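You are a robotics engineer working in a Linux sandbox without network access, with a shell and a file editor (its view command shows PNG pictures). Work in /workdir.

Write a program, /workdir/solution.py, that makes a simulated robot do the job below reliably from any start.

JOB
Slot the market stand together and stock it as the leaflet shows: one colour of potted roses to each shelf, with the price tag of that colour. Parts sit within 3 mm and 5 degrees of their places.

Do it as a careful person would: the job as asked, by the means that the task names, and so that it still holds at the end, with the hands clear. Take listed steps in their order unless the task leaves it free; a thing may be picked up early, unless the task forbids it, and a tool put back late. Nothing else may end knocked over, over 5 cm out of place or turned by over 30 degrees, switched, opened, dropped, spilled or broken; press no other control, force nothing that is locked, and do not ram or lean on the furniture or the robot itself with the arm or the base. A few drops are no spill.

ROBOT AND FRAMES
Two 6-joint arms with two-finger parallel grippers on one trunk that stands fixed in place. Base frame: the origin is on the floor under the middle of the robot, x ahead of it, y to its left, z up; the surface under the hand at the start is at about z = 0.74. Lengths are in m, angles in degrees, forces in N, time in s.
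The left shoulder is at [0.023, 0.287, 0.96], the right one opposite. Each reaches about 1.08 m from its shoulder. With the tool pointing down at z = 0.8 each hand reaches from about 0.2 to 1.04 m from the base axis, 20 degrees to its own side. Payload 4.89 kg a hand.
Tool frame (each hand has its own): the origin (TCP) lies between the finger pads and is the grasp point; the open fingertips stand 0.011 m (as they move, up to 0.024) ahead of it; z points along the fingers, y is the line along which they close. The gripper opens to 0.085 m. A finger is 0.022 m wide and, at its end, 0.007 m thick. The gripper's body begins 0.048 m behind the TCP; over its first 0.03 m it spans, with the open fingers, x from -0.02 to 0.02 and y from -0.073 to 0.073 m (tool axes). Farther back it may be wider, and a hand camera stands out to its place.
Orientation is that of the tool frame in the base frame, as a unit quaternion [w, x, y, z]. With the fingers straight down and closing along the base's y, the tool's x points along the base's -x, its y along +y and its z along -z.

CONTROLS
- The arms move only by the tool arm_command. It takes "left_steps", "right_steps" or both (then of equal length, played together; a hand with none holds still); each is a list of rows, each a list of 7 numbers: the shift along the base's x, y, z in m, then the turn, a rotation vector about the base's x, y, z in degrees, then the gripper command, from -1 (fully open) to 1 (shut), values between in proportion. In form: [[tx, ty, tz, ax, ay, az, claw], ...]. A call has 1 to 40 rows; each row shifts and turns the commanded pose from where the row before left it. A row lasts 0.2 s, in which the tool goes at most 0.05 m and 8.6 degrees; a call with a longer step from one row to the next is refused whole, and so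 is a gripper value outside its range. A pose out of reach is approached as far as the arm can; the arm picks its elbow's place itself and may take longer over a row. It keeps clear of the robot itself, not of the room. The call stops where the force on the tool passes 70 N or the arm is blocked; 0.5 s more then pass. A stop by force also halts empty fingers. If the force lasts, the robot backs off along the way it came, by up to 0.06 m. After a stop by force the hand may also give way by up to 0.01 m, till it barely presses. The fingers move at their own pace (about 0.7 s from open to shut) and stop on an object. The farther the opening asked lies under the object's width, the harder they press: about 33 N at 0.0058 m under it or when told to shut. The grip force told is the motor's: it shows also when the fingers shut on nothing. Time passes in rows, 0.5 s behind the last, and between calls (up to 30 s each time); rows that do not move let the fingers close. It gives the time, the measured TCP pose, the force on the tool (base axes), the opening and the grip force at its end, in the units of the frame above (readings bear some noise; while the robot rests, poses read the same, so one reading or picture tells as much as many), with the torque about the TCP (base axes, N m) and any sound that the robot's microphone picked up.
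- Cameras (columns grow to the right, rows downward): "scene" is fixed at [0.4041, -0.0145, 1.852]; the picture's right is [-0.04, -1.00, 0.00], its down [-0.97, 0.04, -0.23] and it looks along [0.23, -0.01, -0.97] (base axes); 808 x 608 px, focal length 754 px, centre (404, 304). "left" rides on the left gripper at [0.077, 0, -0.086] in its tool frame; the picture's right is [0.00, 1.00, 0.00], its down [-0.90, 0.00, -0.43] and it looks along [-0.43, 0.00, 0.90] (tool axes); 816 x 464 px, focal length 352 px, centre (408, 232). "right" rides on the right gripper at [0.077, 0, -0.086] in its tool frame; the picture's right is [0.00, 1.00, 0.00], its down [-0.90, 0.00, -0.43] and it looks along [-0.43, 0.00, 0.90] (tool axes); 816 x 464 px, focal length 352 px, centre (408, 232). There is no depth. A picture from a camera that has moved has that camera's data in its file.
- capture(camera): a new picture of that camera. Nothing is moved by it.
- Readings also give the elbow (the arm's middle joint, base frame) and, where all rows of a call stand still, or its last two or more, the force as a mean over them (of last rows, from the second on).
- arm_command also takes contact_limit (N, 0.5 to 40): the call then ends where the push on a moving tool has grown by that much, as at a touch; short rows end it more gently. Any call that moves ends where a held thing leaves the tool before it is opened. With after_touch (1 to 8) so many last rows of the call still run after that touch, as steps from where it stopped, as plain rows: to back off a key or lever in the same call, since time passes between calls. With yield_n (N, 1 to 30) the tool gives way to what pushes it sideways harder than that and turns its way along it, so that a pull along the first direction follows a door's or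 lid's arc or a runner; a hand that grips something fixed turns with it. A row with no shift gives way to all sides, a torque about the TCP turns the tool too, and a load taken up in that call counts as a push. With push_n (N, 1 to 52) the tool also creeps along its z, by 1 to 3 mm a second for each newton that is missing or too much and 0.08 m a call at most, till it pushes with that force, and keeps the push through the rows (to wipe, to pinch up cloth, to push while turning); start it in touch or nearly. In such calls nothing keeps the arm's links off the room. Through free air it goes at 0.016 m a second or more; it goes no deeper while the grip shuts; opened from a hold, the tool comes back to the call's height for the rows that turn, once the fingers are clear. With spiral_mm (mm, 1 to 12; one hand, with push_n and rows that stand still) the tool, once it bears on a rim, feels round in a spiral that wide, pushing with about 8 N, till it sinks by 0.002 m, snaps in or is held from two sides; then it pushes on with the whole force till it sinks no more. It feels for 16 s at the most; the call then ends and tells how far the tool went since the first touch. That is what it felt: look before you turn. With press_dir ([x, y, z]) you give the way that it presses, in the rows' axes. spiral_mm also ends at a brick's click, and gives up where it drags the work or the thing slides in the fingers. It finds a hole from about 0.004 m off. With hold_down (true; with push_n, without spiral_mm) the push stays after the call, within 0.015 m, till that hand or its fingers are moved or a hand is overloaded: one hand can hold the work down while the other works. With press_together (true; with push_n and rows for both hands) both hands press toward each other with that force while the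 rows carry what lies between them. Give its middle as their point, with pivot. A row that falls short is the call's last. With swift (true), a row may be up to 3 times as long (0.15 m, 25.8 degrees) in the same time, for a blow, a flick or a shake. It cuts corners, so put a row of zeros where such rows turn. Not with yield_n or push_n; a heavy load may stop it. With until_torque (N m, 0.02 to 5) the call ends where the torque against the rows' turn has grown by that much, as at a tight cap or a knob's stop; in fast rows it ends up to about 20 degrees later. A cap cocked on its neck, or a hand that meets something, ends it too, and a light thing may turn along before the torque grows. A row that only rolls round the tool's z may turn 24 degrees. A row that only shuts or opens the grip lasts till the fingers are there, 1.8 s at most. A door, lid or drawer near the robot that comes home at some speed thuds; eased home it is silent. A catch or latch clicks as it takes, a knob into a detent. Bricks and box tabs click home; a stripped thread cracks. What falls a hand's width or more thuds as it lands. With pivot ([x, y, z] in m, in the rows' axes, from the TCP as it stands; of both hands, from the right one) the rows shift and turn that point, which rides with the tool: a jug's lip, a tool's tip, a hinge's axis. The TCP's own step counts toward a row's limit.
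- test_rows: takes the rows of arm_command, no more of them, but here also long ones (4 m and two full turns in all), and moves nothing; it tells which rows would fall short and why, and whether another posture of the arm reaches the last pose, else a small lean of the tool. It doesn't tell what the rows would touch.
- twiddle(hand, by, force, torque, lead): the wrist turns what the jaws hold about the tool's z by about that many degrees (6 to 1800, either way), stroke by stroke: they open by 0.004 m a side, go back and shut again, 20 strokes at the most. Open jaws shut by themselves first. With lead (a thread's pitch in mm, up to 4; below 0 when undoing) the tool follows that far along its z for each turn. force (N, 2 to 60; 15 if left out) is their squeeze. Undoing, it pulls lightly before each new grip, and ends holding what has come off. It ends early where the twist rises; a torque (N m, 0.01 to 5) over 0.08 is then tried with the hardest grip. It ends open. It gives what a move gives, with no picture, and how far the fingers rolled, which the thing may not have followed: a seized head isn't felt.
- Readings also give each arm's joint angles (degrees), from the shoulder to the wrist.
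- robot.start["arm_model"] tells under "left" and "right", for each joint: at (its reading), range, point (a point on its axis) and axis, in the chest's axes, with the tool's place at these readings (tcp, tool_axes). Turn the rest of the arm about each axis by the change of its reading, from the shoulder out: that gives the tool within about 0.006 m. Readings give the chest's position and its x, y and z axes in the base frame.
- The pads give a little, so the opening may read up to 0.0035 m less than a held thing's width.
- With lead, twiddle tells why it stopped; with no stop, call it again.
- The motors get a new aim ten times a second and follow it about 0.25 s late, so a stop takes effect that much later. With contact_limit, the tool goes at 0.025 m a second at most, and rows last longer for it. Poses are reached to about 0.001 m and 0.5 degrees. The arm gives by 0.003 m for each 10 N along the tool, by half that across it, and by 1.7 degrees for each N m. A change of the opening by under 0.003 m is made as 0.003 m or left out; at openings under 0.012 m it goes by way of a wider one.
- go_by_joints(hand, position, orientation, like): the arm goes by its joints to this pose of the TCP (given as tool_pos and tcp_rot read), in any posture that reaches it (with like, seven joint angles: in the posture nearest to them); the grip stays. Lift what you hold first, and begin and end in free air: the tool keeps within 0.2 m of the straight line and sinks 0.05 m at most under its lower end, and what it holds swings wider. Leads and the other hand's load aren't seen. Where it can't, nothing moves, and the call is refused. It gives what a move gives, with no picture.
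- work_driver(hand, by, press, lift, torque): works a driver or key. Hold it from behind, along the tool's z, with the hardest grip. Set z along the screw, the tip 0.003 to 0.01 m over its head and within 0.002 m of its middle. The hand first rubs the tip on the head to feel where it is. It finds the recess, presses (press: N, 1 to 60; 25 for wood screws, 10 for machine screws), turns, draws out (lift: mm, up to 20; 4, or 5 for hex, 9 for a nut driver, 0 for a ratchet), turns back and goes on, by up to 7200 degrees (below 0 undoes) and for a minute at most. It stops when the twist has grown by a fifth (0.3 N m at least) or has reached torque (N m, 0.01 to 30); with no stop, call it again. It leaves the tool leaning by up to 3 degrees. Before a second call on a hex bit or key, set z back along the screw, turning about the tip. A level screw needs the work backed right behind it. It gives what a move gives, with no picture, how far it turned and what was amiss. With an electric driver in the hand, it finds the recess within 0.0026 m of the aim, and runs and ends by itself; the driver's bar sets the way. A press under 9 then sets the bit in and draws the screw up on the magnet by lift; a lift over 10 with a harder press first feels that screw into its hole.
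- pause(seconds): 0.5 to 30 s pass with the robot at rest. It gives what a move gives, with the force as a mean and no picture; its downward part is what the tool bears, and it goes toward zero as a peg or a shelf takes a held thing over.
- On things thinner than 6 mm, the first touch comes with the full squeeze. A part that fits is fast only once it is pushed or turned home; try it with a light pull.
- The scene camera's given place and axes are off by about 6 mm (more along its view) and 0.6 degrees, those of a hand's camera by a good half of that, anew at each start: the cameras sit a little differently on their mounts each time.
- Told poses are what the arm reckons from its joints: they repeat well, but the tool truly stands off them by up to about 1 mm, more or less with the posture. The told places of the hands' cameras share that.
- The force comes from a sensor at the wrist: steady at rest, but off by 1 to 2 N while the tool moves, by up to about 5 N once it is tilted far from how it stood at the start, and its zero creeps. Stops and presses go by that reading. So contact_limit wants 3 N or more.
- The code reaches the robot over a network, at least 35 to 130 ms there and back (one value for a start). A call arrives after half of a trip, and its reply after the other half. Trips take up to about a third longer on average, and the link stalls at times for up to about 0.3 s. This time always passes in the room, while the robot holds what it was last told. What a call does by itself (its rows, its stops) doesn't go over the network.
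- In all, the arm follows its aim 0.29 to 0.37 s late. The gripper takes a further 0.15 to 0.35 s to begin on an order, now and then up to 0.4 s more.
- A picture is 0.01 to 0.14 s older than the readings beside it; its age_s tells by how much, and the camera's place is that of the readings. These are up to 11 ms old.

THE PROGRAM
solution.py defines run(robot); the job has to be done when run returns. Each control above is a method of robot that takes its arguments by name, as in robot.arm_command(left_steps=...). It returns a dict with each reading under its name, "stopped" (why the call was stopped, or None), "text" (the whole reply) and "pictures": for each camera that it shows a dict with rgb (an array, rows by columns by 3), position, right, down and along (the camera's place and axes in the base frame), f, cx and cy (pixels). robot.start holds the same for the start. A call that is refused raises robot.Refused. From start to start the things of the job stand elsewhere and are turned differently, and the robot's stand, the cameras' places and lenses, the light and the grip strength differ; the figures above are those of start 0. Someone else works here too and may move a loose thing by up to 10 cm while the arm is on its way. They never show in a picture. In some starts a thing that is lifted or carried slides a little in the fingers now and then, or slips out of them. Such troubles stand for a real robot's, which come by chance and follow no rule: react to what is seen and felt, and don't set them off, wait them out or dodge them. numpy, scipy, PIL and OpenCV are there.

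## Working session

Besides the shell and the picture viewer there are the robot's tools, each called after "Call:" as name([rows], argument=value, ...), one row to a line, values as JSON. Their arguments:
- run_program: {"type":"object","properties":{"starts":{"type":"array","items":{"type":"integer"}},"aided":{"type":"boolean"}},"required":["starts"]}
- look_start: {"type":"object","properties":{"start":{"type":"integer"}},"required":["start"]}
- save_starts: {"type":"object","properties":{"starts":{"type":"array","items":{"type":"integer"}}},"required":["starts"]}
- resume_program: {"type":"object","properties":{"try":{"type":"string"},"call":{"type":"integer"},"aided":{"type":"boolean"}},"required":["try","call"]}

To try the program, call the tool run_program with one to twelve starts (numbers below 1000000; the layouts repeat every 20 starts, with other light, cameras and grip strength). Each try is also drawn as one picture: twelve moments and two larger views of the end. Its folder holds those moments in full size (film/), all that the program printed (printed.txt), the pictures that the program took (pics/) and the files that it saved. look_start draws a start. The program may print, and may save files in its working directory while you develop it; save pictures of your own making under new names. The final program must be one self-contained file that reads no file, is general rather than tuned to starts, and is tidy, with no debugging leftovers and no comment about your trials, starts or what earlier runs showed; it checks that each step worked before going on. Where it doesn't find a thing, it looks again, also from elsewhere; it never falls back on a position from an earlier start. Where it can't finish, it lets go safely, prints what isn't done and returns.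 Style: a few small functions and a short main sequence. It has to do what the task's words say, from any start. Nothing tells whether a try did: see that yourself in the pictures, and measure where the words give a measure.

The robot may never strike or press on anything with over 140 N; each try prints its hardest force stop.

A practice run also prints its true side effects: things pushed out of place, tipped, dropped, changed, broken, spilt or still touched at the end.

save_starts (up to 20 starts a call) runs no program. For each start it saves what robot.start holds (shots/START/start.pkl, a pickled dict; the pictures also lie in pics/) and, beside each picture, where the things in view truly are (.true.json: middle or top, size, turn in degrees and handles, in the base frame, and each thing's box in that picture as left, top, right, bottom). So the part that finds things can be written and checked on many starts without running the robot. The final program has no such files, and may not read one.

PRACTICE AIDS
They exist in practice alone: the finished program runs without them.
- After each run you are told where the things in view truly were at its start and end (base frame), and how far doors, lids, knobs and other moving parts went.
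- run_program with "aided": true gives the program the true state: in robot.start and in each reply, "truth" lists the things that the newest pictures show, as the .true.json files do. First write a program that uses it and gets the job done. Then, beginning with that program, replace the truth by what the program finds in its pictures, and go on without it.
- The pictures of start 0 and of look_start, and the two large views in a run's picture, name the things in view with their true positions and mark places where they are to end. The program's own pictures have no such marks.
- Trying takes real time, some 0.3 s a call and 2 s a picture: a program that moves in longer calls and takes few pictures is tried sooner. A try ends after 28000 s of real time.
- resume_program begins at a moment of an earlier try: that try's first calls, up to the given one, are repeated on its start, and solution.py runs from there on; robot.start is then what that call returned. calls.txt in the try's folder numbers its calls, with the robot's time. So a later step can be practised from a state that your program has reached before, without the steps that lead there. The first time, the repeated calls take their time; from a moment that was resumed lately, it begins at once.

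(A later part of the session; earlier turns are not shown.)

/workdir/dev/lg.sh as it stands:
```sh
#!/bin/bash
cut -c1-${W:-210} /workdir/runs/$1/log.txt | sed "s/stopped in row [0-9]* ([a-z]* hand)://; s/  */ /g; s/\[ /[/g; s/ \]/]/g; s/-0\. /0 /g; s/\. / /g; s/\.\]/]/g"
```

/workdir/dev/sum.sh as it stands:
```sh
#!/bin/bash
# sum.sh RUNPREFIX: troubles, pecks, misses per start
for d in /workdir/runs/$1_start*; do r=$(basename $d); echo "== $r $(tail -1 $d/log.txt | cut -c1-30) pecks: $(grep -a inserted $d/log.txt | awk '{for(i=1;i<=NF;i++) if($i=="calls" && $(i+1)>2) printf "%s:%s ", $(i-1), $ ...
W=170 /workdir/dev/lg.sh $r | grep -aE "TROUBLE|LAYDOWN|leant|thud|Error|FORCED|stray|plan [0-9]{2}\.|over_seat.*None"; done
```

Call:
run_program(starts=[21,22,24,28,31,32,33,34,35,37,38,39], aided=true)

```text
start 21: the program ran to its end; ended at 717 s after 354 calls; force stops 0; side effects: none; picture: runs/016_start21/film.png
truly, at the start (base frame, m): stand foot middle [0.746, 0.061, 0.749], turned -172.0 degrees; stepped side middle [0.767, -0.357, 0.837], turned -86.0 degrees; stepped side middle [0.771, -0.402, 0.837], turned -86.0 degrees; stand shelf middle [0.725, 0.435, 0.773], turned 2.0 degrees; potted rose middle [0.714, -0.248, 0.782], turned -86.0 degrees; potted rose middle [0.773, -0.305, 0.782], turned -63.0 degrees; potted rose middle [0.898, -0.397, 0.782], turned 49.0 degrees; price tag middle [0.863, -0.242, 0.767], turned -86.0 degrees; stand shelf middle [0.728, 0.362, 0.773], turned 2.0 degrees; potted rose middle [0.71, -0.197, 0.782], turned -18.0 degrees; potted rose middle [0.763, -0.188, 0.782], turned -169.0 degrees; potted rose middle [0.63, -0.375, 0.782], turned 70.0 degrees; price tag middle [0.868, -0.304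, 0.767], turned -86.0 degrees; stand shelf middle [0.731, 0.289, 0.773], turned 2.0 degrees; potted rose middle [0.652, -0.176, 0.782], turned -55.0 degrees; potted rose middle [0.617, -0.254, 0.782], turned -118.0 degrees
truly, at the end (base frame, m): stand foot middle [0.746, 0.061, 0.749], turned -172.0 degrees; stepped side middle [0.637, 0.046, 0.837], turned 8.0 degrees; stepped side middle [0.855, 0.078, 0.837], turned 8.0 degrees; stand shelf middle [0.748, 0.049, 0.823], turned 8.0 degrees; potted rose middle [0.681, -0.011, 0.796], turned -76.0 degrees; potted rose middle [0.734, -0.003, 0.796], turned -52.0 degrees; potted rose middle [0.786, 0.005, 0.796], turned 58.0 degrees; price tag middle [0.832, 0.011, 0.799], turned 8.0 degrees; stand shelf middle [0.741, 0.098, 0.859], turned 8.0 degrees; potted rose middle [0.78, 0.053, 0.832], turned -8.0 degrees; potted rose middle [0.727, 0.045, 0.832], turned -124.0 degrees; potted rose middle [0.675, 0.038, 0.832], turned 80.0 degrees; price tag middle [0.825, 0.06, 0.835], turned 8.0 degrees; stand shelf middle [0.755, 0.0, 0.787], turned 8.0 degrees; potted rose middle [0.666, 0.089, 0.868], turned -48.0 degrees; potted rose middle [0.72, 0.095, 0.868], turned -115.0 degrees
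purple tag: it does not sit in its place
purple tag: it is out of reach
purple tag: it is out of reach
purple tag: it is out of reach
purple tag: it is out of reach
purple tag: it is out of reach
purple tag: it is out of reach
purple tag: it is out of reach
purple tag: it is out of reach
purple tag: it is out of reach
purple tag: it is out of reach
purple tag: it is out of reach
not done: purple tag

start 22: the program ran to its end; ended at 620 s after 290 calls; force stops 0; side effects: none; picture: runs/016_start22/film.png
truly, at the start (base frame, m): stand foot middle [0.693, 0.082, 0.749], turned -11.0 degrees; stepped side middle [0.711, -0.291, 0.837], turned -86.0 degrees; stepped side middle [0.714, -0.336, 0.837], turned -86.0 degrees; stand shelf middle [0.676, 0.478, 0.773], turned 2.0 degrees; potted rose middle [0.658, -0.181, 0.782], turned -86.0 degrees; potted rose middle [0.51, -0.333, 0.756], turned 89.0 degrees; potted rose middle [0.993, -0.285, 0.764], turned -19.0 degrees; price tag middle [0.807, -0.176, 0.767], turned -86.0 degrees; stand shelf middle [0.678, 0.405, 0.773], turned 2.0 degrees; potted rose middle [0.561, -0.257, 0.782], turned -1.0 degrees; potted rose middle [0.581, -0.13, 0.782], turned 173.0 degrees; potted rose middle [0.709, -0.125, 0.782], turned -158.0 degrees; price tag middle [0.811, -0.238, 0.767], turned -86.0 degrees; stand shelf middle [0.681, 0.332, 0.773], turned 2.0 degrees; potted rose middle [0.653, -0.119, 0.782], turned -86.0 degrees; potted rose middle [0.59, -0.186, 0.782], turned -86.0 degrees
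truly, at the end (base frame, m): stand foot middle [0.693, 0.082, 0.749], turned -11.0 degrees; stepped side middle [0.584, 0.103, 0.837], turned -11.0 degrees; stepped side middle [0.801, 0.062, 0.837], turned -11.0 degrees; stand shelf middle [0.681, 0.021, 0.787], turned -11.0 degrees; potted rose middle [0.608, 0.035, 0.796], turned -78.0 degrees; potted rose middle [0.712, 0.016, 0.796], turned 23.0 degrees; potted rose middle [0.66, 0.025, 0.796], turned 1.0 degrees; price tag middle [0.757, 0.007, 0.799], turned -11.0 degrees; stand shelf middle [0.699, 0.119, 0.859], turned -11.0 degrees; potted rose middle [0.722, 0.064, 0.832], turned 4.0 degrees; potted rose middle [0.67, 0.074, 0.832], turned -179.0 degrees; potted rose middle [0.618, 0.083, 0.832], turned -153.0 degrees; price tag middle [0.767, 0.055, 0.835], turned -11.0 degrees; stand shelf middle [0.69, 0.069, 0.823], turned -11.0 degrees; potted rose middle [0.731, 0.112, 0.868], turned -95.0 degrees; potted rose middle [0.626, 0.133, 0.868], turned -78.0 degrees

start 24: the program ran to its end; ended at 670 s after 322 calls; force stops 0; side effects: none; picture: runs/016_start24/film.png
truly, at the start (base frame, m): stand foot middle [0.644, -0.039, 0.749], turned 5.0 degrees; stepped side middle [0.654, -0.453, 0.837], turned -87.0 degrees; stepped side middle [0.657, -0.498, 0.837], turned -87.0 degrees; stand shelf middle [0.614, 0.327, 0.773], turned 0.0 degrees; potted rose middle [0.623, -0.409, 0.782], turned 63.0 degrees; potted rose middle [0.459, -0.331, 0.756], turned -87.0 degrees; potted rose middle [0.69, -0.371, 0.782], turned -7.0 degrees; price tag middle [0.752, -0.339, 0.767], turned -87.0 degrees; stand shelf middle [0.614, 0.254, 0.773], turned 0.0 degrees; potted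 rose middle [0.543, -0.286, 0.782], turned 55.0 degrees; potted rose middle [0.667, -0.277, 0.782], turned -87.0 degrees; potted rose middle [0.521, -0.448, 0.782], turned 143.0 degrees; price tag middle [0.756, -0.401, 0.767], turned -87.0 degrees; stand shelf middle [0.615, 0.181, 0.773], turned 0.0 degrees; potted rose middle [0.599, -0.281, 0.782], turned -87.0 degrees; potted rose middle [0.598, -0.351, 0.782], turned 36.0 degrees
truly, at the end (base frame, m): stand foot middle [0.644, -0.039, 0.749], turned 5.0 degrees; stepped side middle [0.754, -0.029, 0.837], turned 5.0 degrees; stepped side middle [0.534, -0.047, 0.837], turned 5.0 degrees; stand shelf middle [0.641, -0.001, 0.859], turned 5.0 degrees; potted rose middle [0.576, -0.107, 0.796], turned 66.0 degrees; potted rose middle [0.682, -0.098, 0.796], turned -74.0 degrees; potted rose middle [0.629, -0.103, 0.796], turned -5.0 degrees; price tag middle [0.727, -0.094, 0.799], turned 5.0 degrees; stand shelf middle [0.645, -0.051, 0.823], turned 5.0 degrees; potted rose middle [0.625, -0.053, 0.832], turned 61.0 degrees; potted rose middle [0.572, -0.057, 0.832], turned -81.0 degrees; potted rose middle [0.678, -0.049, 0.832], turned 150.0 degrees; price tag middle [0.723, -0.045, 0.835], turned 5.0 degrees; stand shelf middle [0.649, -0.101, 0.787], turned 5.0 degrees; potted rose middle [0.567, -0.007, 0.868], turned -81.0 degrees; potted rose middle [0.62, -0.003, 0.868], turned 39.0 degrees

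start 28: the program ran to its end; ended at 604 s after 301 calls; force stops 0; side effects: none; picture: runs/016_start28/film.png
truly, at the start (base frame, m): stand foot middle [0.706, 0.061, 0.749], turned 180.0 degrees; stepped side middle [0.675, -0.336, 0.837], turned -90.0 degrees; stepped side middle [0.675, -0.381, 0.837], turned -90.0 degrees; stand shelf middle [0.674, 0.448, 0.773], turned 1.0 degrees; potted rose middle [0.63, -0.223, 0.782], turned -90.0 degrees; potted rose middle [0.542, -0.148, 0.782], turned -125.0 degrees; potted rose middle [0.799, -0.363, 0.782], turned -88.0 degrees; price tag middle [0.779, -0.228, 0.767], turned -90.0 degrees; stand shelf middle [0.675, 0.375, 0.773], turned 1.0 degrees; potted rose middle [0.577, -0.302, 0.782], turned -87.0 degrees; potted rose middle [0.698, -0.161, 0.782], turned -90.0 degrees; potted rose middle [0.698, -0.223, 0.782], turned -90.0 degrees; price tag middle [0.779, -0.29, 0.767], turned -90.0 degrees; stand shelf middle [0.677, 0.302, 0.773], turned 1.0 degrees; potted rose middle [0.611, -0.164, 0.782], turned 2.0 degrees; potted rose middle [0.536, -0.231, 0.782], turned 58.0 degrees
truly, at the end (base frame, m): stand foot middle [0.706, 0.061, 0.749], turned 180.0 degrees; stepped side middle [0.816, 0.061, 0.837], turned 0.0 degrees; stepped side middle [0.596, 0.062, 0.837], turned 0.0 degrees; stand shelf middle [0.705, -0.001, 0.787], turned 0.0 degrees; potted rose middle [0.738, -0.001, 0.796], turned -90.0 degrees; potted rose middle [0.685, -0.001, 0.796], turned -124.0 degrees; potted rose middle [0.632, 0.0, 0.796], turned -87.0 degrees; price tag middle [0.783, -0.002, 0.799], turned 0.0 degrees; stand shelf middle [0.706, 0.099, 0.859], turned 0.0 degrees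; potted rose middle [0.738, 0.049, 0.832], turned -86.0 degrees; potted rose middle [0.632, 0.049, 0.832], turned -90.0 degrees; potted rose middle [0.685, 0.049, 0.832], turned -90.0 degrees; price tag middle [0.789, 0.111, 0.759], turned 13.0 degrees; stand shelf middle [0.706, 0.048, 0.823], turned 0.0 degrees; potted rose middle [0.685, 0.1, 0.868], turned 1.0 degrees; potted rose middle [0.632, 0.098, 0.868], turned 58.0 degrees
red tag: it does not sit in its place
red tag: it is out of reach
red tag: it is out of reach
red tag: it is out of reach
red tag: it is out of reach
red tag: it is out of reach
red tag: it is out of reach
red tag: it is out of reach
red tag: it is out of reach
red tag: it is out of reach
red tag: it is out of reach
red tag: it is out of reach
not done: red tag

start 31: the program ran to its end; ended at 599 s after 295 calls; force stops 0; side effects: none; picture: runs/016_start31/film.png
truly, at the start (base frame, m): stand foot middle [0.767, -0.121, 0.749], turned -92.0 degrees; stepped side middle [0.76, -0.49, 0.837], turned -88.0 degrees; stepped side middle [0.761, -0.535, 0.837], turned -88.0 degrees; stand shelf middle [0.712, 0.307, 0.773], turned 5.0 degrees; potted rose middle [0.697, -0.368, 0.782], turned 56.0 degrees; potted rose middle [0.642, -0.319, 0.782], turned -88.0 degrees; potted rose middle [0.619, -0.522, 0.782], turned -50.0 degrees; price tag middle [0.861, -0.38, 0.767], turned -88.0 degrees; stand shelf middle [0.718, 0.235, 0.773], turned 5.0 degrees; potted rose middle [0.793, -0.392, 0.782], turned -143.0 degrees; potted rose middle [0.778, -0.315, 0.782], turned -88.0 degrees; potted rose middle [0.566, -0.335, 0.756], turned 95.0 degrees; price tag middle [0.863, -0.442, 0.767], turned -88.0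 degrees; stand shelf middle [0.724, 0.162, 0.773], turned 5.0 degrees; potted rose middle [0.71, -0.317, 0.782], turned -88.0 degrees; potted rose middle [0.632, -0.396, 0.782], turned 6.0 degrees
truly, at the end (base frame, m): stand foot middle [0.767, -0.121, 0.749], turned -92.0 degrees; stepped side middle [0.771, -0.011, 0.837], turned -92.0 degrees; stepped side middle [0.766, -0.231, 0.837], turned -92.0 degrees; stand shelf middle [0.706, -0.119, 0.787], turned -92.0 degrees; potted rose middle [0.708, -0.045, 0.796], turned 55.0 degrees; potted rose middle [0.705, -0.151, 0.796], turned -89.0 degrees; potted rose middle [0.707, -0.099, 0.796], turned -55.0 degrees; price tag middle [0.704, -0.197, 0.799], turned -91.0 degrees; stand shelf middle [0.806, -0.121, 0.859], turned -92.0 degrees; potted rose middle [0.758, -0.046, 0.832], turned -148.0 degrees; potted rose middle [0.757, -0.1, 0.832], turned -35.0 degrees; potted rose middle [0.754, -0.153, 0.832], turned -141.0 degrees; price tag middle [0.753, -0.199, 0.835], turned -92.0 degrees; stand shelf middle [0.755, -0.12, 0.823], turned -92.0 degrees; potted rose middle [0.805, -0.153, 0.868], turned -125.0 degrees; potted rose middle [0.808, -0.048, 0.868], turned 10.0 degrees

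start 32: the program ran to its end; ended at 608 s after 282 calls; force stops 0; side effects: none; picture: runs/016_start32/film.png
truly, at the start (base frame, m): stand foot middle [0.792, -0.042, 0.749], turned -91.0 degrees; stepped side middle [0.774, -0.437, 0.837], turned -92.0 degrees; stepped side middle [0.773, -0.482, 0.837], turned -92.0 degrees; stand shelf middle [0.774, 0.35, 0.773], turned -6.0 degrees; potted rose middle [0.796, -0.286, 0.782], turned 155.0 degrees; potted rose middle [0.704, -0.374, 0.782], turned 145.0 degrees; potted rose middle [0.64, -0.458, 0.782], turned -85.0 degrees; price tag middle [0.881, -0.332, 0.767], turned -92.0 degrees; stand shelf middle [0.767, 0.278, 0.773], turned -6.0 degrees; potted rose middle [0.632, -0.388, 0.782], turned 132.0 degrees; potted rose middle [0.848, -0.257, 0.782], turned -85.0 degrees; potted rose middle [0.813, -0.354, 0.782], turned -18.0 degrees; price tag middle [0.879, -0.394, 0.767], turned -92.0 degrees; stand shelf middle [0.76, 0.205, 0.773], turned -6.0 degrees; potted rose middle [0.734, -0.261, 0.782], turned -92.0 degrees; potted rose middle [0.629, -0.31, 0.782], turned -22.0 degrees
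truly, at the end (base frame, m): stand foot middle [0.792, -0.042, 0.749], turned -91.0 degrees; stepped side middle [0.792, -0.152, 0.837], turned -91.0 degrees; stepped side middle [0.794, 0.068, 0.837], turned -91.0 degrees; stand shelf middle [0.83, -0.042, 0.859], turned -91.0 degrees; potted rose middle [0.731, 0.033, 0.796], turned 153.0 degrees; potted rose middle [0.73, -0.073, 0.796], turned 146.0 degrees; potted rose middle [0.73, -0.02, 0.796], turned -84.0 degrees; price tag middle [0.729, -0.119, 0.799], turned -90.0 degrees; stand shelf middle [0.73, -0.041, 0.787], turned -91.0 degrees; potted rose middle [0.781, -0.021, 0.832], turned 130.0 degrees; potted rose middle [0.781, 0.033, 0.832], turned -84.0 degrees; potted rose middle [0.78, -0.073, 0.832], turned -17.0 degrees; price tag middle [0.779, -0.12, 0.835], turned -90.0 degrees; stand shelf middle [0.78, -0.042, 0.823], turned -91.0 degrees; potted rose middle [0.831, 0.032, 0.868], turned -93.0 degrees; potted rose middle [0.829, -0.074, 0.868], turned -23.0 degrees

start 33: the program ran to its end; ended at 728 s after 338 calls; force stops 0; side effects: none; picture: runs/016_start33/film.png
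truly, at the start (base frame, m): stand foot middle [0.715, -0.125, 0.749], turned -90.0 degrees; stepped side middle [0.689, -0.491, 0.837], turned -82.0 degrees; stepped side middle [0.696, -0.535, 0.837], turned -82.0 degrees; stand shelf middle [0.663, 0.275, 0.773], turned 6.0 degrees; potted rose middle [0.597, -0.67, 0.756], turned -172.0 degrees; potted rose middle [0.552, -0.334, 0.782], turned -82.0 degrees; potted rose middle [0.698, -0.453, 0.782], turned -162.0 degrees; price tag middle [0.776, -0.368, 0.767], turned -82.0 degrees; stand shelf middle [0.67, 0.203, 0.773], turned 6.0 degrees; potted rose middle [0.552, -0.505, 0.782], turned 166.0 degrees; potted rose middle [0.696, -0.384, 0.782], turned -5.0 degrees; potted rose middle [0.835, -0.494, 0.782], turned -34.0 degrees; price tag middle [0.785, -0.43, 0.767], turned -82.0 degrees; stand shelf middle [0.678, 0.13, 0.773], turned 6.0 degrees; potted rose middle [0.606, -0.347, 0.782], turned -160.0 degrees; potted rose middle [0.561, -0.395, 0.782], turned -82.0 degrees
truly, at the end (base frame, m): stand foot middle [0.715, -0.125, 0.749], turned -90.0 degrees; stepped side middle [0.716, -0.235, 0.837], turned -90.0 degrees; stepped side middle [0.716, -0.015, 0.837], turned -90.0 degrees; stand shelf middle [0.703, -0.125, 0.823], turned -90.0 degrees; potted rose middle [0.653, -0.158, 0.796], turned 81.0 degrees; potted rose middle [0.653, -0.051, 0.796], turned -79.0 degrees; potted rose middle [0.654, -0.105, 0.796], turned -163.0 degrees; price tag middle [0.653, -0.203, 0.799], turned -90.0 degrees; stand shelf middle [0.753, -0.125, 0.859], turned -90.0 degrees; potted rose middle [0.703, -0.157, 0.832], turned 169.0 degrees; potted rose middle [0.704, -0.051, 0.832], turned -7.0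 degrees; potted rose middle [0.704, -0.104, 0.832], turned -33.0 degrees; price tag middle [0.704, -0.203, 0.835], turned -90.0 degrees; stand shelf middle [0.653, -0.125, 0.787], turned -90.0 degrees; potted rose middle [0.754, -0.052, 0.868], turned -161.0 degrees; potted rose middle [0.753, -0.104, 0.868], turned -78.0 degrees
yellow rose: it does not sit in its place

start 34: the program ran to its end; ended at 621 s after 301 calls; force stops 0; side effects: none; picture: runs/016_start34/film.png
truly, at the start (base frame, m): stand foot middle [0.722, -0.038, 0.749], turned -90.0 degrees; stepped side middle [0.675, -0.399, 0.837], turned -85.0 degrees; stepped side middle [0.679, -0.444, 0.837], turned -85.0 degrees; stand shelf middle [0.667, 0.382, 0.773], turned 4.0 degrees; potted rose middle [0.534, -0.225, 0.782], turned -24.0 degrees; potted rose middle [0.537, -0.428, 0.782], turned -56.0 degrees; potted rose middle [0.694, -0.347, 0.782], turned -85.0 degrees; price tag middle [0.77, -0.283, 0.767], turned -85.0 degrees; stand shelf middle [0.672, 0.31, 0.773], turned 4.0 degrees; potted rose middle [0.559, -0.358, 0.782], turned -85.0 degrees; potted rose middle [0.71, -0.212, 0.782], turned -85.0 degrees; potted rose middle [0.673, -0.295, 0.782], turned -128.0 degrees; price tag middle [0.775, -0.345, 0.767], turned -85.0 degrees; stand shelf middle [0.676, 0.237, 0.773], turned 4.0 degrees; potted rose middle [0.604, -0.265, 0.782], turned 165.0 degrees; potted rose middle [0.554, -0.296, 0.782], turned -85.0 degrees
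truly, at the end (base frame, m): stand foot middle [0.722, -0.038, 0.749], turned -90.0 degrees; stepped side middle [0.722, 0.072, 0.837], turned -90.0 degrees; stepped side middle [0.724, -0.148, 0.837], turned -90.0 degrees; stand shelf middle [0.71, -0.038, 0.823], turned -90.0 degrees; potted rose middle [0.66, -0.018, 0.796], turned -24.0 degrees; potted rose middle [0.66, -0.07, 0.796], turned -56.0 degrees; potted rose middle [0.659, 0.036, 0.796], turned -83.0 degrees; price tag middle [0.66, -0.116, 0.799], turned -89.0 degrees; stand shelf middle [0.66, -0.038, 0.787], turned -90.0 degrees; potted rose middle [0.709, 0.036, 0.832], turned -83.0 degrees; potted rose middle [0.71, -0.07, 0.832], turned -141.0 degrees; potted rose middle [0.709, -0.017, 0.832], turned -146.0 degrees; price tag middle [0.71, -0.116, 0.835], turned -90.0 degrees; stand shelf middle [0.76, -0.037, 0.859], turned -90.0 degrees; potted rose middle [0.76, -0.07, 0.868], turned 169.0 degrees; potted rose middle [0.759, -0.016, 0.868], turned -83.0 degrees

start 35: the program ran to its end; ended at 655 s after 318 calls; force stops 0; side effects: none; picture: runs/016_start35/film.png
truly, at the start (base frame, m): stand foot middle [0.691, -0.029, 0.749], turned -92.0 degrees; stepped side middle [0.715, -0.392, 0.837], turned -85.0 degrees; stepped side middle [0.719, -0.437, 0.837], turned -85.0 degrees; stand shelf middle [0.659, 0.381, 0.773], turned 8.0 degrees; potted rose middle [0.894, -0.556, 0.756], turned -7.0 degrees; potted rose middle [0.559, -0.219, 0.782], turned 129.0 degrees; potted rose middle [0.653, -0.302, 0.782], turned 95.0 degrees; price tag middle [0.81, -0.276, 0.767], turned -85.0 degrees; stand shelf middle [0.669, 0.309, 0.773], turned 8.0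 degrees; potted rose middle [0.573, -0.4, 0.782], turned -130.0 degrees; potted rose middle [0.731, -0.283, 0.782], turned -177.0 degrees; potted rose middle [0.739, -0.333, 0.782], turned 169.0 degrees; price tag middle [0.815, -0.338, 0.767], turned -85.0 degrees; stand shelf middle [0.679, 0.236, 0.773], turned 8.0 degrees; potted rose middle [0.657, -0.221, 0.782], turned -85.0 degrees; potted rose middle [0.559, -0.292, 0.782], turned -156.0 degrees
truly, at the end (base frame, m): stand foot middle [0.692, -0.029, 0.749], turned -92.0 degrees; stepped side middle [0.69, -0.139, 0.837], turned -92.0 degrees; stepped side middle [0.696, 0.081, 0.837], turned -92.0 degrees; stand shelf middle [0.68, -0.029, 0.823], turned -92.0 degrees; potted rose middle [0.63, -0.058, 0.796], turned -5.0 degrees; potted rose middle [0.631, -0.006, 0.796], turned 124.0 degrees; potted rose middle [0.633, 0.047, 0.796], turned 95.0 degrees; price tag middle [0.628, -0.105, 0.799], turned -92.0 degrees; stand shelf middle [0.73, -0.03, 0.859], turned -92.0 degrees; potted rose middle [0.682, 0.046, 0.832], turned -129.0 degrees; potted rose middle [0.681, -0.007, 0.832], turned -145.0 degrees; potted rose middle [0.68, -0.06, 0.832], turned 167.0 degrees; price tag middle [0.678, -0.106, 0.835], turned -92.0 degrees; stand shelf middle [0.63, -0.027, 0.787], turned -92.0 degrees; potted rose middle [0.73, -0.062, 0.868], turned -125.0 degrees; potted rose middle [0.733, 0.044, 0.868], turned -157.0 degrees
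purple tag: it does not sit in its place

start 37: the program ran to its end; ended at 1218 s after 717 calls; force stops 0; side effects: none; picture: runs/016_start37/film.png
truly, at the start (base frame, m): stand foot middle [0.651, -0.012, 0.749], turned -87.0 degrees; stepped side middle [0.651, -0.393, 0.837], turned -86.0 degrees; stepped side middle [0.655, -0.438, 0.837], turned -86.0 degrees; stand shelf middle [0.634, 0.389, 0.773], turned -3.0 degrees; potted rose middle [0.545, -0.28, 0.782], turned -60.0 degrees; potted rose middle [0.525, -0.228, 0.782], turned -86.0 degrees; potted rose middle [0.662, -0.268, 0.782], turned 96.0 degrees; price tag middle [0.747, -0.278, 0.767], turned -86.0 degrees; stand shelf middle [0.631, 0.316, 0.773], turned -3.0 degrees; potted rose middle [0.504, -0.353, 0.782], turned 100.0 degrees; potted rose middle [0.661, -0.217, 0.782], turned -86.0 degrees; potted rose middle [0.607, -0.335, 0.782], turned 150.0 degrees; price tag middle [0.751, -0.339, 0.767], turned -86.0 degrees; stand shelf middle [0.628, 0.243, 0.773], turned -3.0 degrees; potted rose middle [0.593, -0.222, 0.782], turned -86.0 degrees; potted rose middle [0.795, -0.548, 0.756], turned -171.0 degrees
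truly, at the end (base frame, m): stand foot middle [0.648, -0.012, 0.749], turned -87.0 degrees; stepped side middle [0.643, 0.098, 0.837], turned -87.0 degrees; stepped side middle [0.656, -0.122, 0.837], turned -87.0 degrees; stand shelf middle [0.587, -0.015, 0.787], turned -87.0 degrees; potted rose middle [0.589, -0.047, 0.796], turned -53.0 degrees; potted rose middle [0.586, 0.006, 0.796], turned -98.0 degrees; potted rose middle [0.583, 0.058, 0.796], turned 102.0 degrees; price tag middle [0.591, -0.094, 0.799], turned -87.0 degrees; stand shelf middle [0.637, -0.013, 0.823], turned -87.0 degrees; potted rose middle [0.633, 0.061, 0.832], turned 105.0 degrees; potted rose middle [0.639, -0.045, 0.832], turned -138.0 degrees; potted rose middle [0.636, 0.008, 0.832], turned 149.0 degrees; price tag middle [0.641, -0.091, 0.835], turned -87.0 degrees; stand shelf middle [0.687, -0.01, 0.859], turned -87.0 degrees; potted rose middle [0.685, 0.011, 0.868], turned -80.0 degrees; potted rose middle [0.795, -0.548, 0.756], turned -171.0 degrees
purple rose: it is not to be seen
purple rose: it is not to be seen
purple rose: it is not to be seen
purple rose: it is not to be seen
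purple rose: it is not to be seen
purple rose: it is not to be seen
purple rose: it is not to be seen
purple rose: it is not to be seen
purple rose: it is not to be seen
purple rose: it is not to be seen
purple rose: it is not to be seen
purple rose: it is not to be seen
not done: purple rose

start 38: the program ran to its end; ended at 1302 s after 738 calls; force stops 0; side effects: none; picture: runs/016_start38/film.png
truly, at the start (base frame, m): stand foot middle [0.765, -0.125, 0.749], turned -90.0 degrees; stepped side middle [0.74, -0.475, 0.837], turned -91.0 degrees; stepped side middle [0.739, -0.52, 0.837], turned -91.0 degrees; stand shelf middle [0.732, 0.27, 0.773], turned -3.0 degrees; potted rose middle [0.707, -0.352, 0.782], turned -171.0 degrees; potted rose middle [0.595, -0.42, 0.782], turned -66.0 degrees; potted rose middle [0.764, -0.425, 0.782], turned -91.0 degrees; price tag middle [0.846, -0.369, 0.767], turned -91.0 degrees; stand shelf middle [0.729, 0.197, 0.773], turned -3.0 degrees; potted rose middle [0.764, -0.378, 0.782], turned 78.0 degrees; potted rose middle [0.784, -0.314, 0.782], turned -55.0 degrees; potted rose middle [0.7, -0.288, 0.782], turned 88.0 degrees; price tag middle [0.844, -0.431, 0.767], turned -91.0 degrees; stand shelf middle [0.725, 0.124, 0.773], turned -3.0 degrees; potted rose middle [0.924, -0.553, 0.756], turned 86.0 degrees; potted rose middle [0.629, -0.36, 0.782], turned -91.0 degrees
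truly, at the end (base frame, m): stand foot middle [0.765, -0.125, 0.749], turned -90.0 degrees; stepped side middle [0.767, -0.235, 0.837], turned -90.0 degrees; stepped side middle [0.766, -0.015, 0.837], turned -90.0 degrees; stand shelf middle [0.803, -0.125, 0.859], turned -90.0 degrees; potted rose middle [0.704, -0.051, 0.796], turned -168.0 degrees; potted rose middle [0.704, -0.104, 0.796], turned -64.0 degrees; potted rose middle [0.704, -0.157, 0.796], turned -91.0 degrees; price tag middle [0.704, -0.202, 0.799], turned -90.0 degrees; stand shelf middle [0.703, -0.124, 0.787], turned -90.0 degrees; potted rose middle [0.754, -0.157, 0.832], turned 25.0 degrees; potted rose middle [0.754, -0.05, 0.832], turned -107.0 degrees; potted rose middle [0.754, -0.104, 0.832], turned 34.0 degrees; price tag middle [0.753, -0.202, 0.835], turned -90.0 degrees; stand shelf middle [0.753, -0.124, 0.823], turned -90.0 degrees; potted rose middle [0.924, -0.553, 0.756], turned 86.0 degrees; potted rose middle [0.804, -0.051, 0.868], turned -91.0 degrees
purple rose: it is not to be seen
purple rose: it is not to be seen
purple rose: it is not to be seen
purple rose: it is not to be seen
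purple rose: it is not to be seen
purple rose: it is not to be seen
purple tag: it does not sit in its place
purple rose: it is not to be seen
purple rose: it is not to be seen
purple rose: it is not to be seen
purple rose: it is not to be seen
purple rose: it is not to be seen
purple rose: it is not to be seen
not done: purple rose

start 39: the program ran to its end; ended at 616 s after 288 calls; force stops 0; side effects: none; picture: runs/016_start39/film.png
truly, at the start (base frame, m): stand foot middle [0.628, 0.03, 0.749], turned -90.0 degrees; stepped side middle [0.579, -0.352, 0.837], turned -86.0 degrees; stepped side middle [0.582, -0.397, 0.837], turned -86.0 degrees; stand shelf middle [0.556, 0.425, 0.773], turned 8.0 degrees; potted rose middle [0.638, -0.163, 0.782], turned -173.0 degrees; potted rose middle [0.453, -0.173, 0.782], turned -2.0 degrees; potted rose middle [0.549, -0.312, 0.782], turned 145.0 degrees; price tag middle [0.676, -0.238, 0.767], turned -86.0 degrees; stand shelf middle [0.567, 0.353, 0.773], turned 8.0 degrees; potted rose middle [0.546, -0.241, 0.782], turned 6.0 degrees; potted rose middle [0.537, -0.165, 0.782], turned -78.0 degrees; potted rose middle [0.609, -0.249, 0.782], turned 104.0 degrees; price tag middle [0.68, -0.3, 0.767], turned -86.0 degrees; stand shelf middle [0.577, 0.28, 0.773], turned 8.0 degrees; potted rose middle [0.435, -0.393, 0.782], turned 21.0 degrees; potted rose middle [0.45, -0.301, 0.782], turned -27.0 degrees
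truly, at the end (base frame, m): stand foot middle [0.628, 0.03, 0.749], turned -90.0 degrees; stepped side middle [0.629, 0.14, 0.837], turned -90.0 degrees; stepped side middle [0.628, -0.08, 0.837], turned -90.0 degrees; stand shelf middle [0.666, 0.03, 0.859], turned -90.0 degrees; potted rose middle [0.565, -0.001, 0.796], turned -123.0 degrees; potted rose middle [0.566, 0.105, 0.796], turned -4.0 degrees; potted rose middle [0.566, 0.052, 0.796], turned 146.0 degrees; price tag middle [0.565, -0.048, 0.799], turned -90.0 degrees; stand shelf middle [0.616, 0.03, 0.823], turned -90.0 degrees; potted rose middle [0.616, -0.001, 0.832], turned 10.0 degrees; potted rose middle [0.615, 0.105, 0.832], turned -79.0 degrees; potted rose middle [0.616, 0.052, 0.832], turned 101.0 degrees; price tag middle [0.615, -0.048, 0.835], turned -90.0 degrees; stand shelf middle [0.565, 0.031, 0.787], turned -90.0 degrees; potted rose middle [0.666, -0.001, 0.868], turned 20.0 degrees; potted rose middle [0.666, 0.051, 0.868], turned -28.0 degrees
```

```bash
cd /workdir; wc -l src/*.py dev/trace.py; dev/sum.sh 016
```

```text
  233 src/10_geometry.py
  313 src/20_vision.py
  175 src/30_hand.py
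  208 src/40_kinds.py
  217 src/50_room.py
  283 src/60_steps.py
   98 dev/trace.py
 1527 total
== 016_start21 [354 717] END pecks: side:4 side:5 shelf:5 tag:11 tag:7  maxmiss:  1.4 3.1
[36 75] stray yellow [890 -400 778]
[183 384] TROUBLE in check it does not sit in its place [818 110 876]
[192 397] over_seat purple tag None
[200 411] stray purple [848 193 778]
[222 450] stray purple [856 64 778]
[230 464] TROUBLE in fetch it is out of reach None
[230 464] TROUBLE in fetch it is out of reach None
[230 464] TROUBLE in fetch it is out of reach None
[230 464] TROUBLE in fetch it is out of reach None
[230 464] TROUBLE in fetch it is out of reach None
[343 678] TROUBLE in fetch it is out of reach None
[343 678] TROUBLE in fetch it is out of reach None
[343 678] TROUBLE in fetch it is out of reach None
[343 678] TROUBLE in fetch it is out of reach None
[343 678] TROUBLE in fetch it is out of reach None
[343 678] TROUBLE in fetch it is out of reach None
== 016_start22 [290 620] END pecks: shelf:4 tag:6  maxmiss:  2.0 2.8
[36 73] stray yellow [978 -261 778]
[44 88] stray yellow [492 -294 778]
== 016_start24 [322 670] END pecks: side:4 shelf:4 sign:6 tag:13 tag:4  maxmiss:  1.4 2.5
[52 106] stray yellow [450 -335 778]
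[279 575] LAYDOWN [521 -448 758 -90] tilt 0
== 016_start28 [301 604] END pecks: shelf:4 shelf:4 sign:4  maxmiss:  2.5 2.5
[36 74] stray purple [544 -234 778]
[222 442] over_seat red tag None
[222 442] TROUBLE in check it does not sit in its place [784 50 840]
[231 457] over_seat red tag None
[231 457] TROUBLE in fetch it is out of reach None
[231 457] TROUBLE in fetch it is out of reach None
[231 457] TROUBLE in fetch it is out of reach None
[231 457] TROUBLE in fetch it is out of reach None
[231 457] TROUBLE in fetch it is out of reach None
[290 568] TROUBLE in fetch it is out of reach None
[290 568] TROUBLE in fetch it is out of reach None
[290 568] TROUBLE in fetch it is out of reach None
[290 568] TROUBLE in fetch it is out of reach None
[290 568] TROUBLE in fetch it is out of reach None
[290 568] TROUBLE in fetch it is out of reach None
== 016_start31 [295 599] END pecks: side:4 shelf:4 shelf:4 tag:4 tag:8  maxmiss:  2.6 2.6
[32 65] stray red [551 -325 778]
[158 330] plan 10.7 right at [859 -318 758 -88] grasp [0 -10 40 24 -24 88] tool [849 -318 798 1 -30 2]
[162 341] LAYDOWN [710 -537 758 2] tilt 0
== 016_start32 [282 608] END pecks: shelf:4 shelf:4 tag:5 tag:7 tag:8  maxmiss:  2.0 2.4
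== 016_start33 [338 728] END pecks: side:7 shelf:7 sign:8  maxmiss:  2.5 3.3
[34 77] stray red [562 -499 778]
[44 97] stray yellow [605 -642 778]
[106 239] TROUBLE in insert it does not go in None
[198 438] plan 23.3 right at [767 -307 758 99] grasp [0 -10 40 24 -24 88] tool [757 -309 798 2 -30 9]
[202 449] LAYDOWN [638 -498 758 8] tilt 0
[303 657] TROUBLE in check it does not sit in its place [653 -158 794]
== 016_start34 [301 621] END pecks: side:4 shelf:4 shelf:4  maxmiss:  1.2 1.3
[36 75] stray yellow [533 -228 778]
[46 94] stray yellow [534 -433 778]
[172 365] plan 16.1 right at [765 -222 758 -85] grasp [0 -10 40 24 -24 88] tool [755 -223 798 1 -30 5]
[176 377] LAYDOWN [628 -448 758 5] tilt 0
== 016_start35 [318 655] END pecks: side:4 shelf:6 tag:5 tag:4 tag:4  maxmiss:  2.0 3.2
[36 74] stray yellow [883 -517 778]
[164 357] TROUBLE in line_up it has shifted in the fingers None
[175 373] TROUBLE in check it does not sit in its place [727 -108 876]
[296 613] TROUBLE in insert it does not go in None
== 016_start37 [717 1218] END pecks: shelf:4 tag:5 tag:4  maxmiss:  1.6 2.8
[36 76] stray purple [795 -529 778]
[42 86] stray purple [528 -426 778]
[52 107] stray yellow [561 -289 778]
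[161 337] TROUBLE in insert it does not go in None
[208 436] stray purple [795 -528 778]
[239 479] TROUBLE in fetch it is not to be seen None
[241 482] stray purple [795 -528 778]
[270 520] TROUBLE in fetch it is not to be seen None
[272 523] stray purple [795 -528 778]
[301 564] TROUBLE in fetch it is not to be seen None
[303 567] stray purple [795 -528 778]
[332 606] TROUBLE in fetch it is not to be seen None
[334 609] stray purple [795 -528 778]
[363 648] TROUBLE in fetch it is not to be seen None
[365 651] stray purple [795 -528 778]
[394 691] TROUBLE in fetch it is not to be seen None
[521 936] stray purple [795 -528 778]
[550 975] TROUBLE in fetch it is not to be seen None
[552 978] stray purple [795 -528 778]
[581 1018] TROUBLE in fetch it is not to be seen None
[583 1020] stray purple [795 -528 778]
[612 1060] TROUBLE in fetch it is not to be seen None
[614 1063] stray purple [795 -528 778]
[643 1102] TROUBLE in fetch it is not to be seen None
[645 1105] stray purple [795 -528 778]
[674 1144] TROUBLE in fetch it is not to be seen None
[676 1148] stray purple [795 -528 778]
[705 1187] TROUBLE in fetch it is not to be seen None
== 016_start38 [738 1302] END pecks: side:4 tag:4 tag:7 tag:5  maxmiss:  2.3 3.0
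[32 70] stray purple [933 -564 778]
[164 351] stray purple [933 -564 778]
[195 398] TROUBLE in fetch it is not to be seen None
[197 401] stray purple [933 -564 778]
[226 443] TROUBLE in fetch it is not to be seen None
[228 446] stray purple [933 -564 778]
[257 491] TROUBLE in fetch it is not to be seen None
[259 494] stray purple [933 -564 778]
[288 537] TROUBLE in fetch it is not to be seen None
[290 540] stray purple [933 -564 778]
[319 582] TROUBLE in fetch it is not to be seen None
[321 585] stray purple [933 -564 778]
[350 628] TROUBLE in fetch it is not to be seen None
[355 640] LAYDOWN [688 -474 758 -1] tilt 0
[374 677] TROUBLE in check it does not sit in its place [803 -202 876]
[498 918] TROUBLE in insert it does not go in None
[518 956] TROUBLE in insert it does not go in None
[542 1000] stray purple [933 -564 778]
[571 1042] TROUBLE in fetch it is not to be seen None
[573 1045] stray purple [933 -564 778]
[602 1088] TROUBLE in fetch it is not to be seen None
[604 1091] stray purple [933 -564 778]
[633 1133] TROUBLE in fetch it is not to be seen None
[635 1136] stray purple [933 -564 778]
[664 1179] TROUBLE in fetch it is not to be seen None
[666 1182] stray purple [933 -564 778]
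[695 1224] TROUBLE in fetch it is not to be seen None
[697 1227] stray purple [933 -564 778]
[726 1270] TROUBLE in fetch it is not to be seen None
== 016_start39 [288 616] END pecks: shelf:4 tag:4  maxmiss:  1.6 2.2
[36 80] stray purple [453 -408 778]
[44 96] stray yellow [569 -324 778]
```

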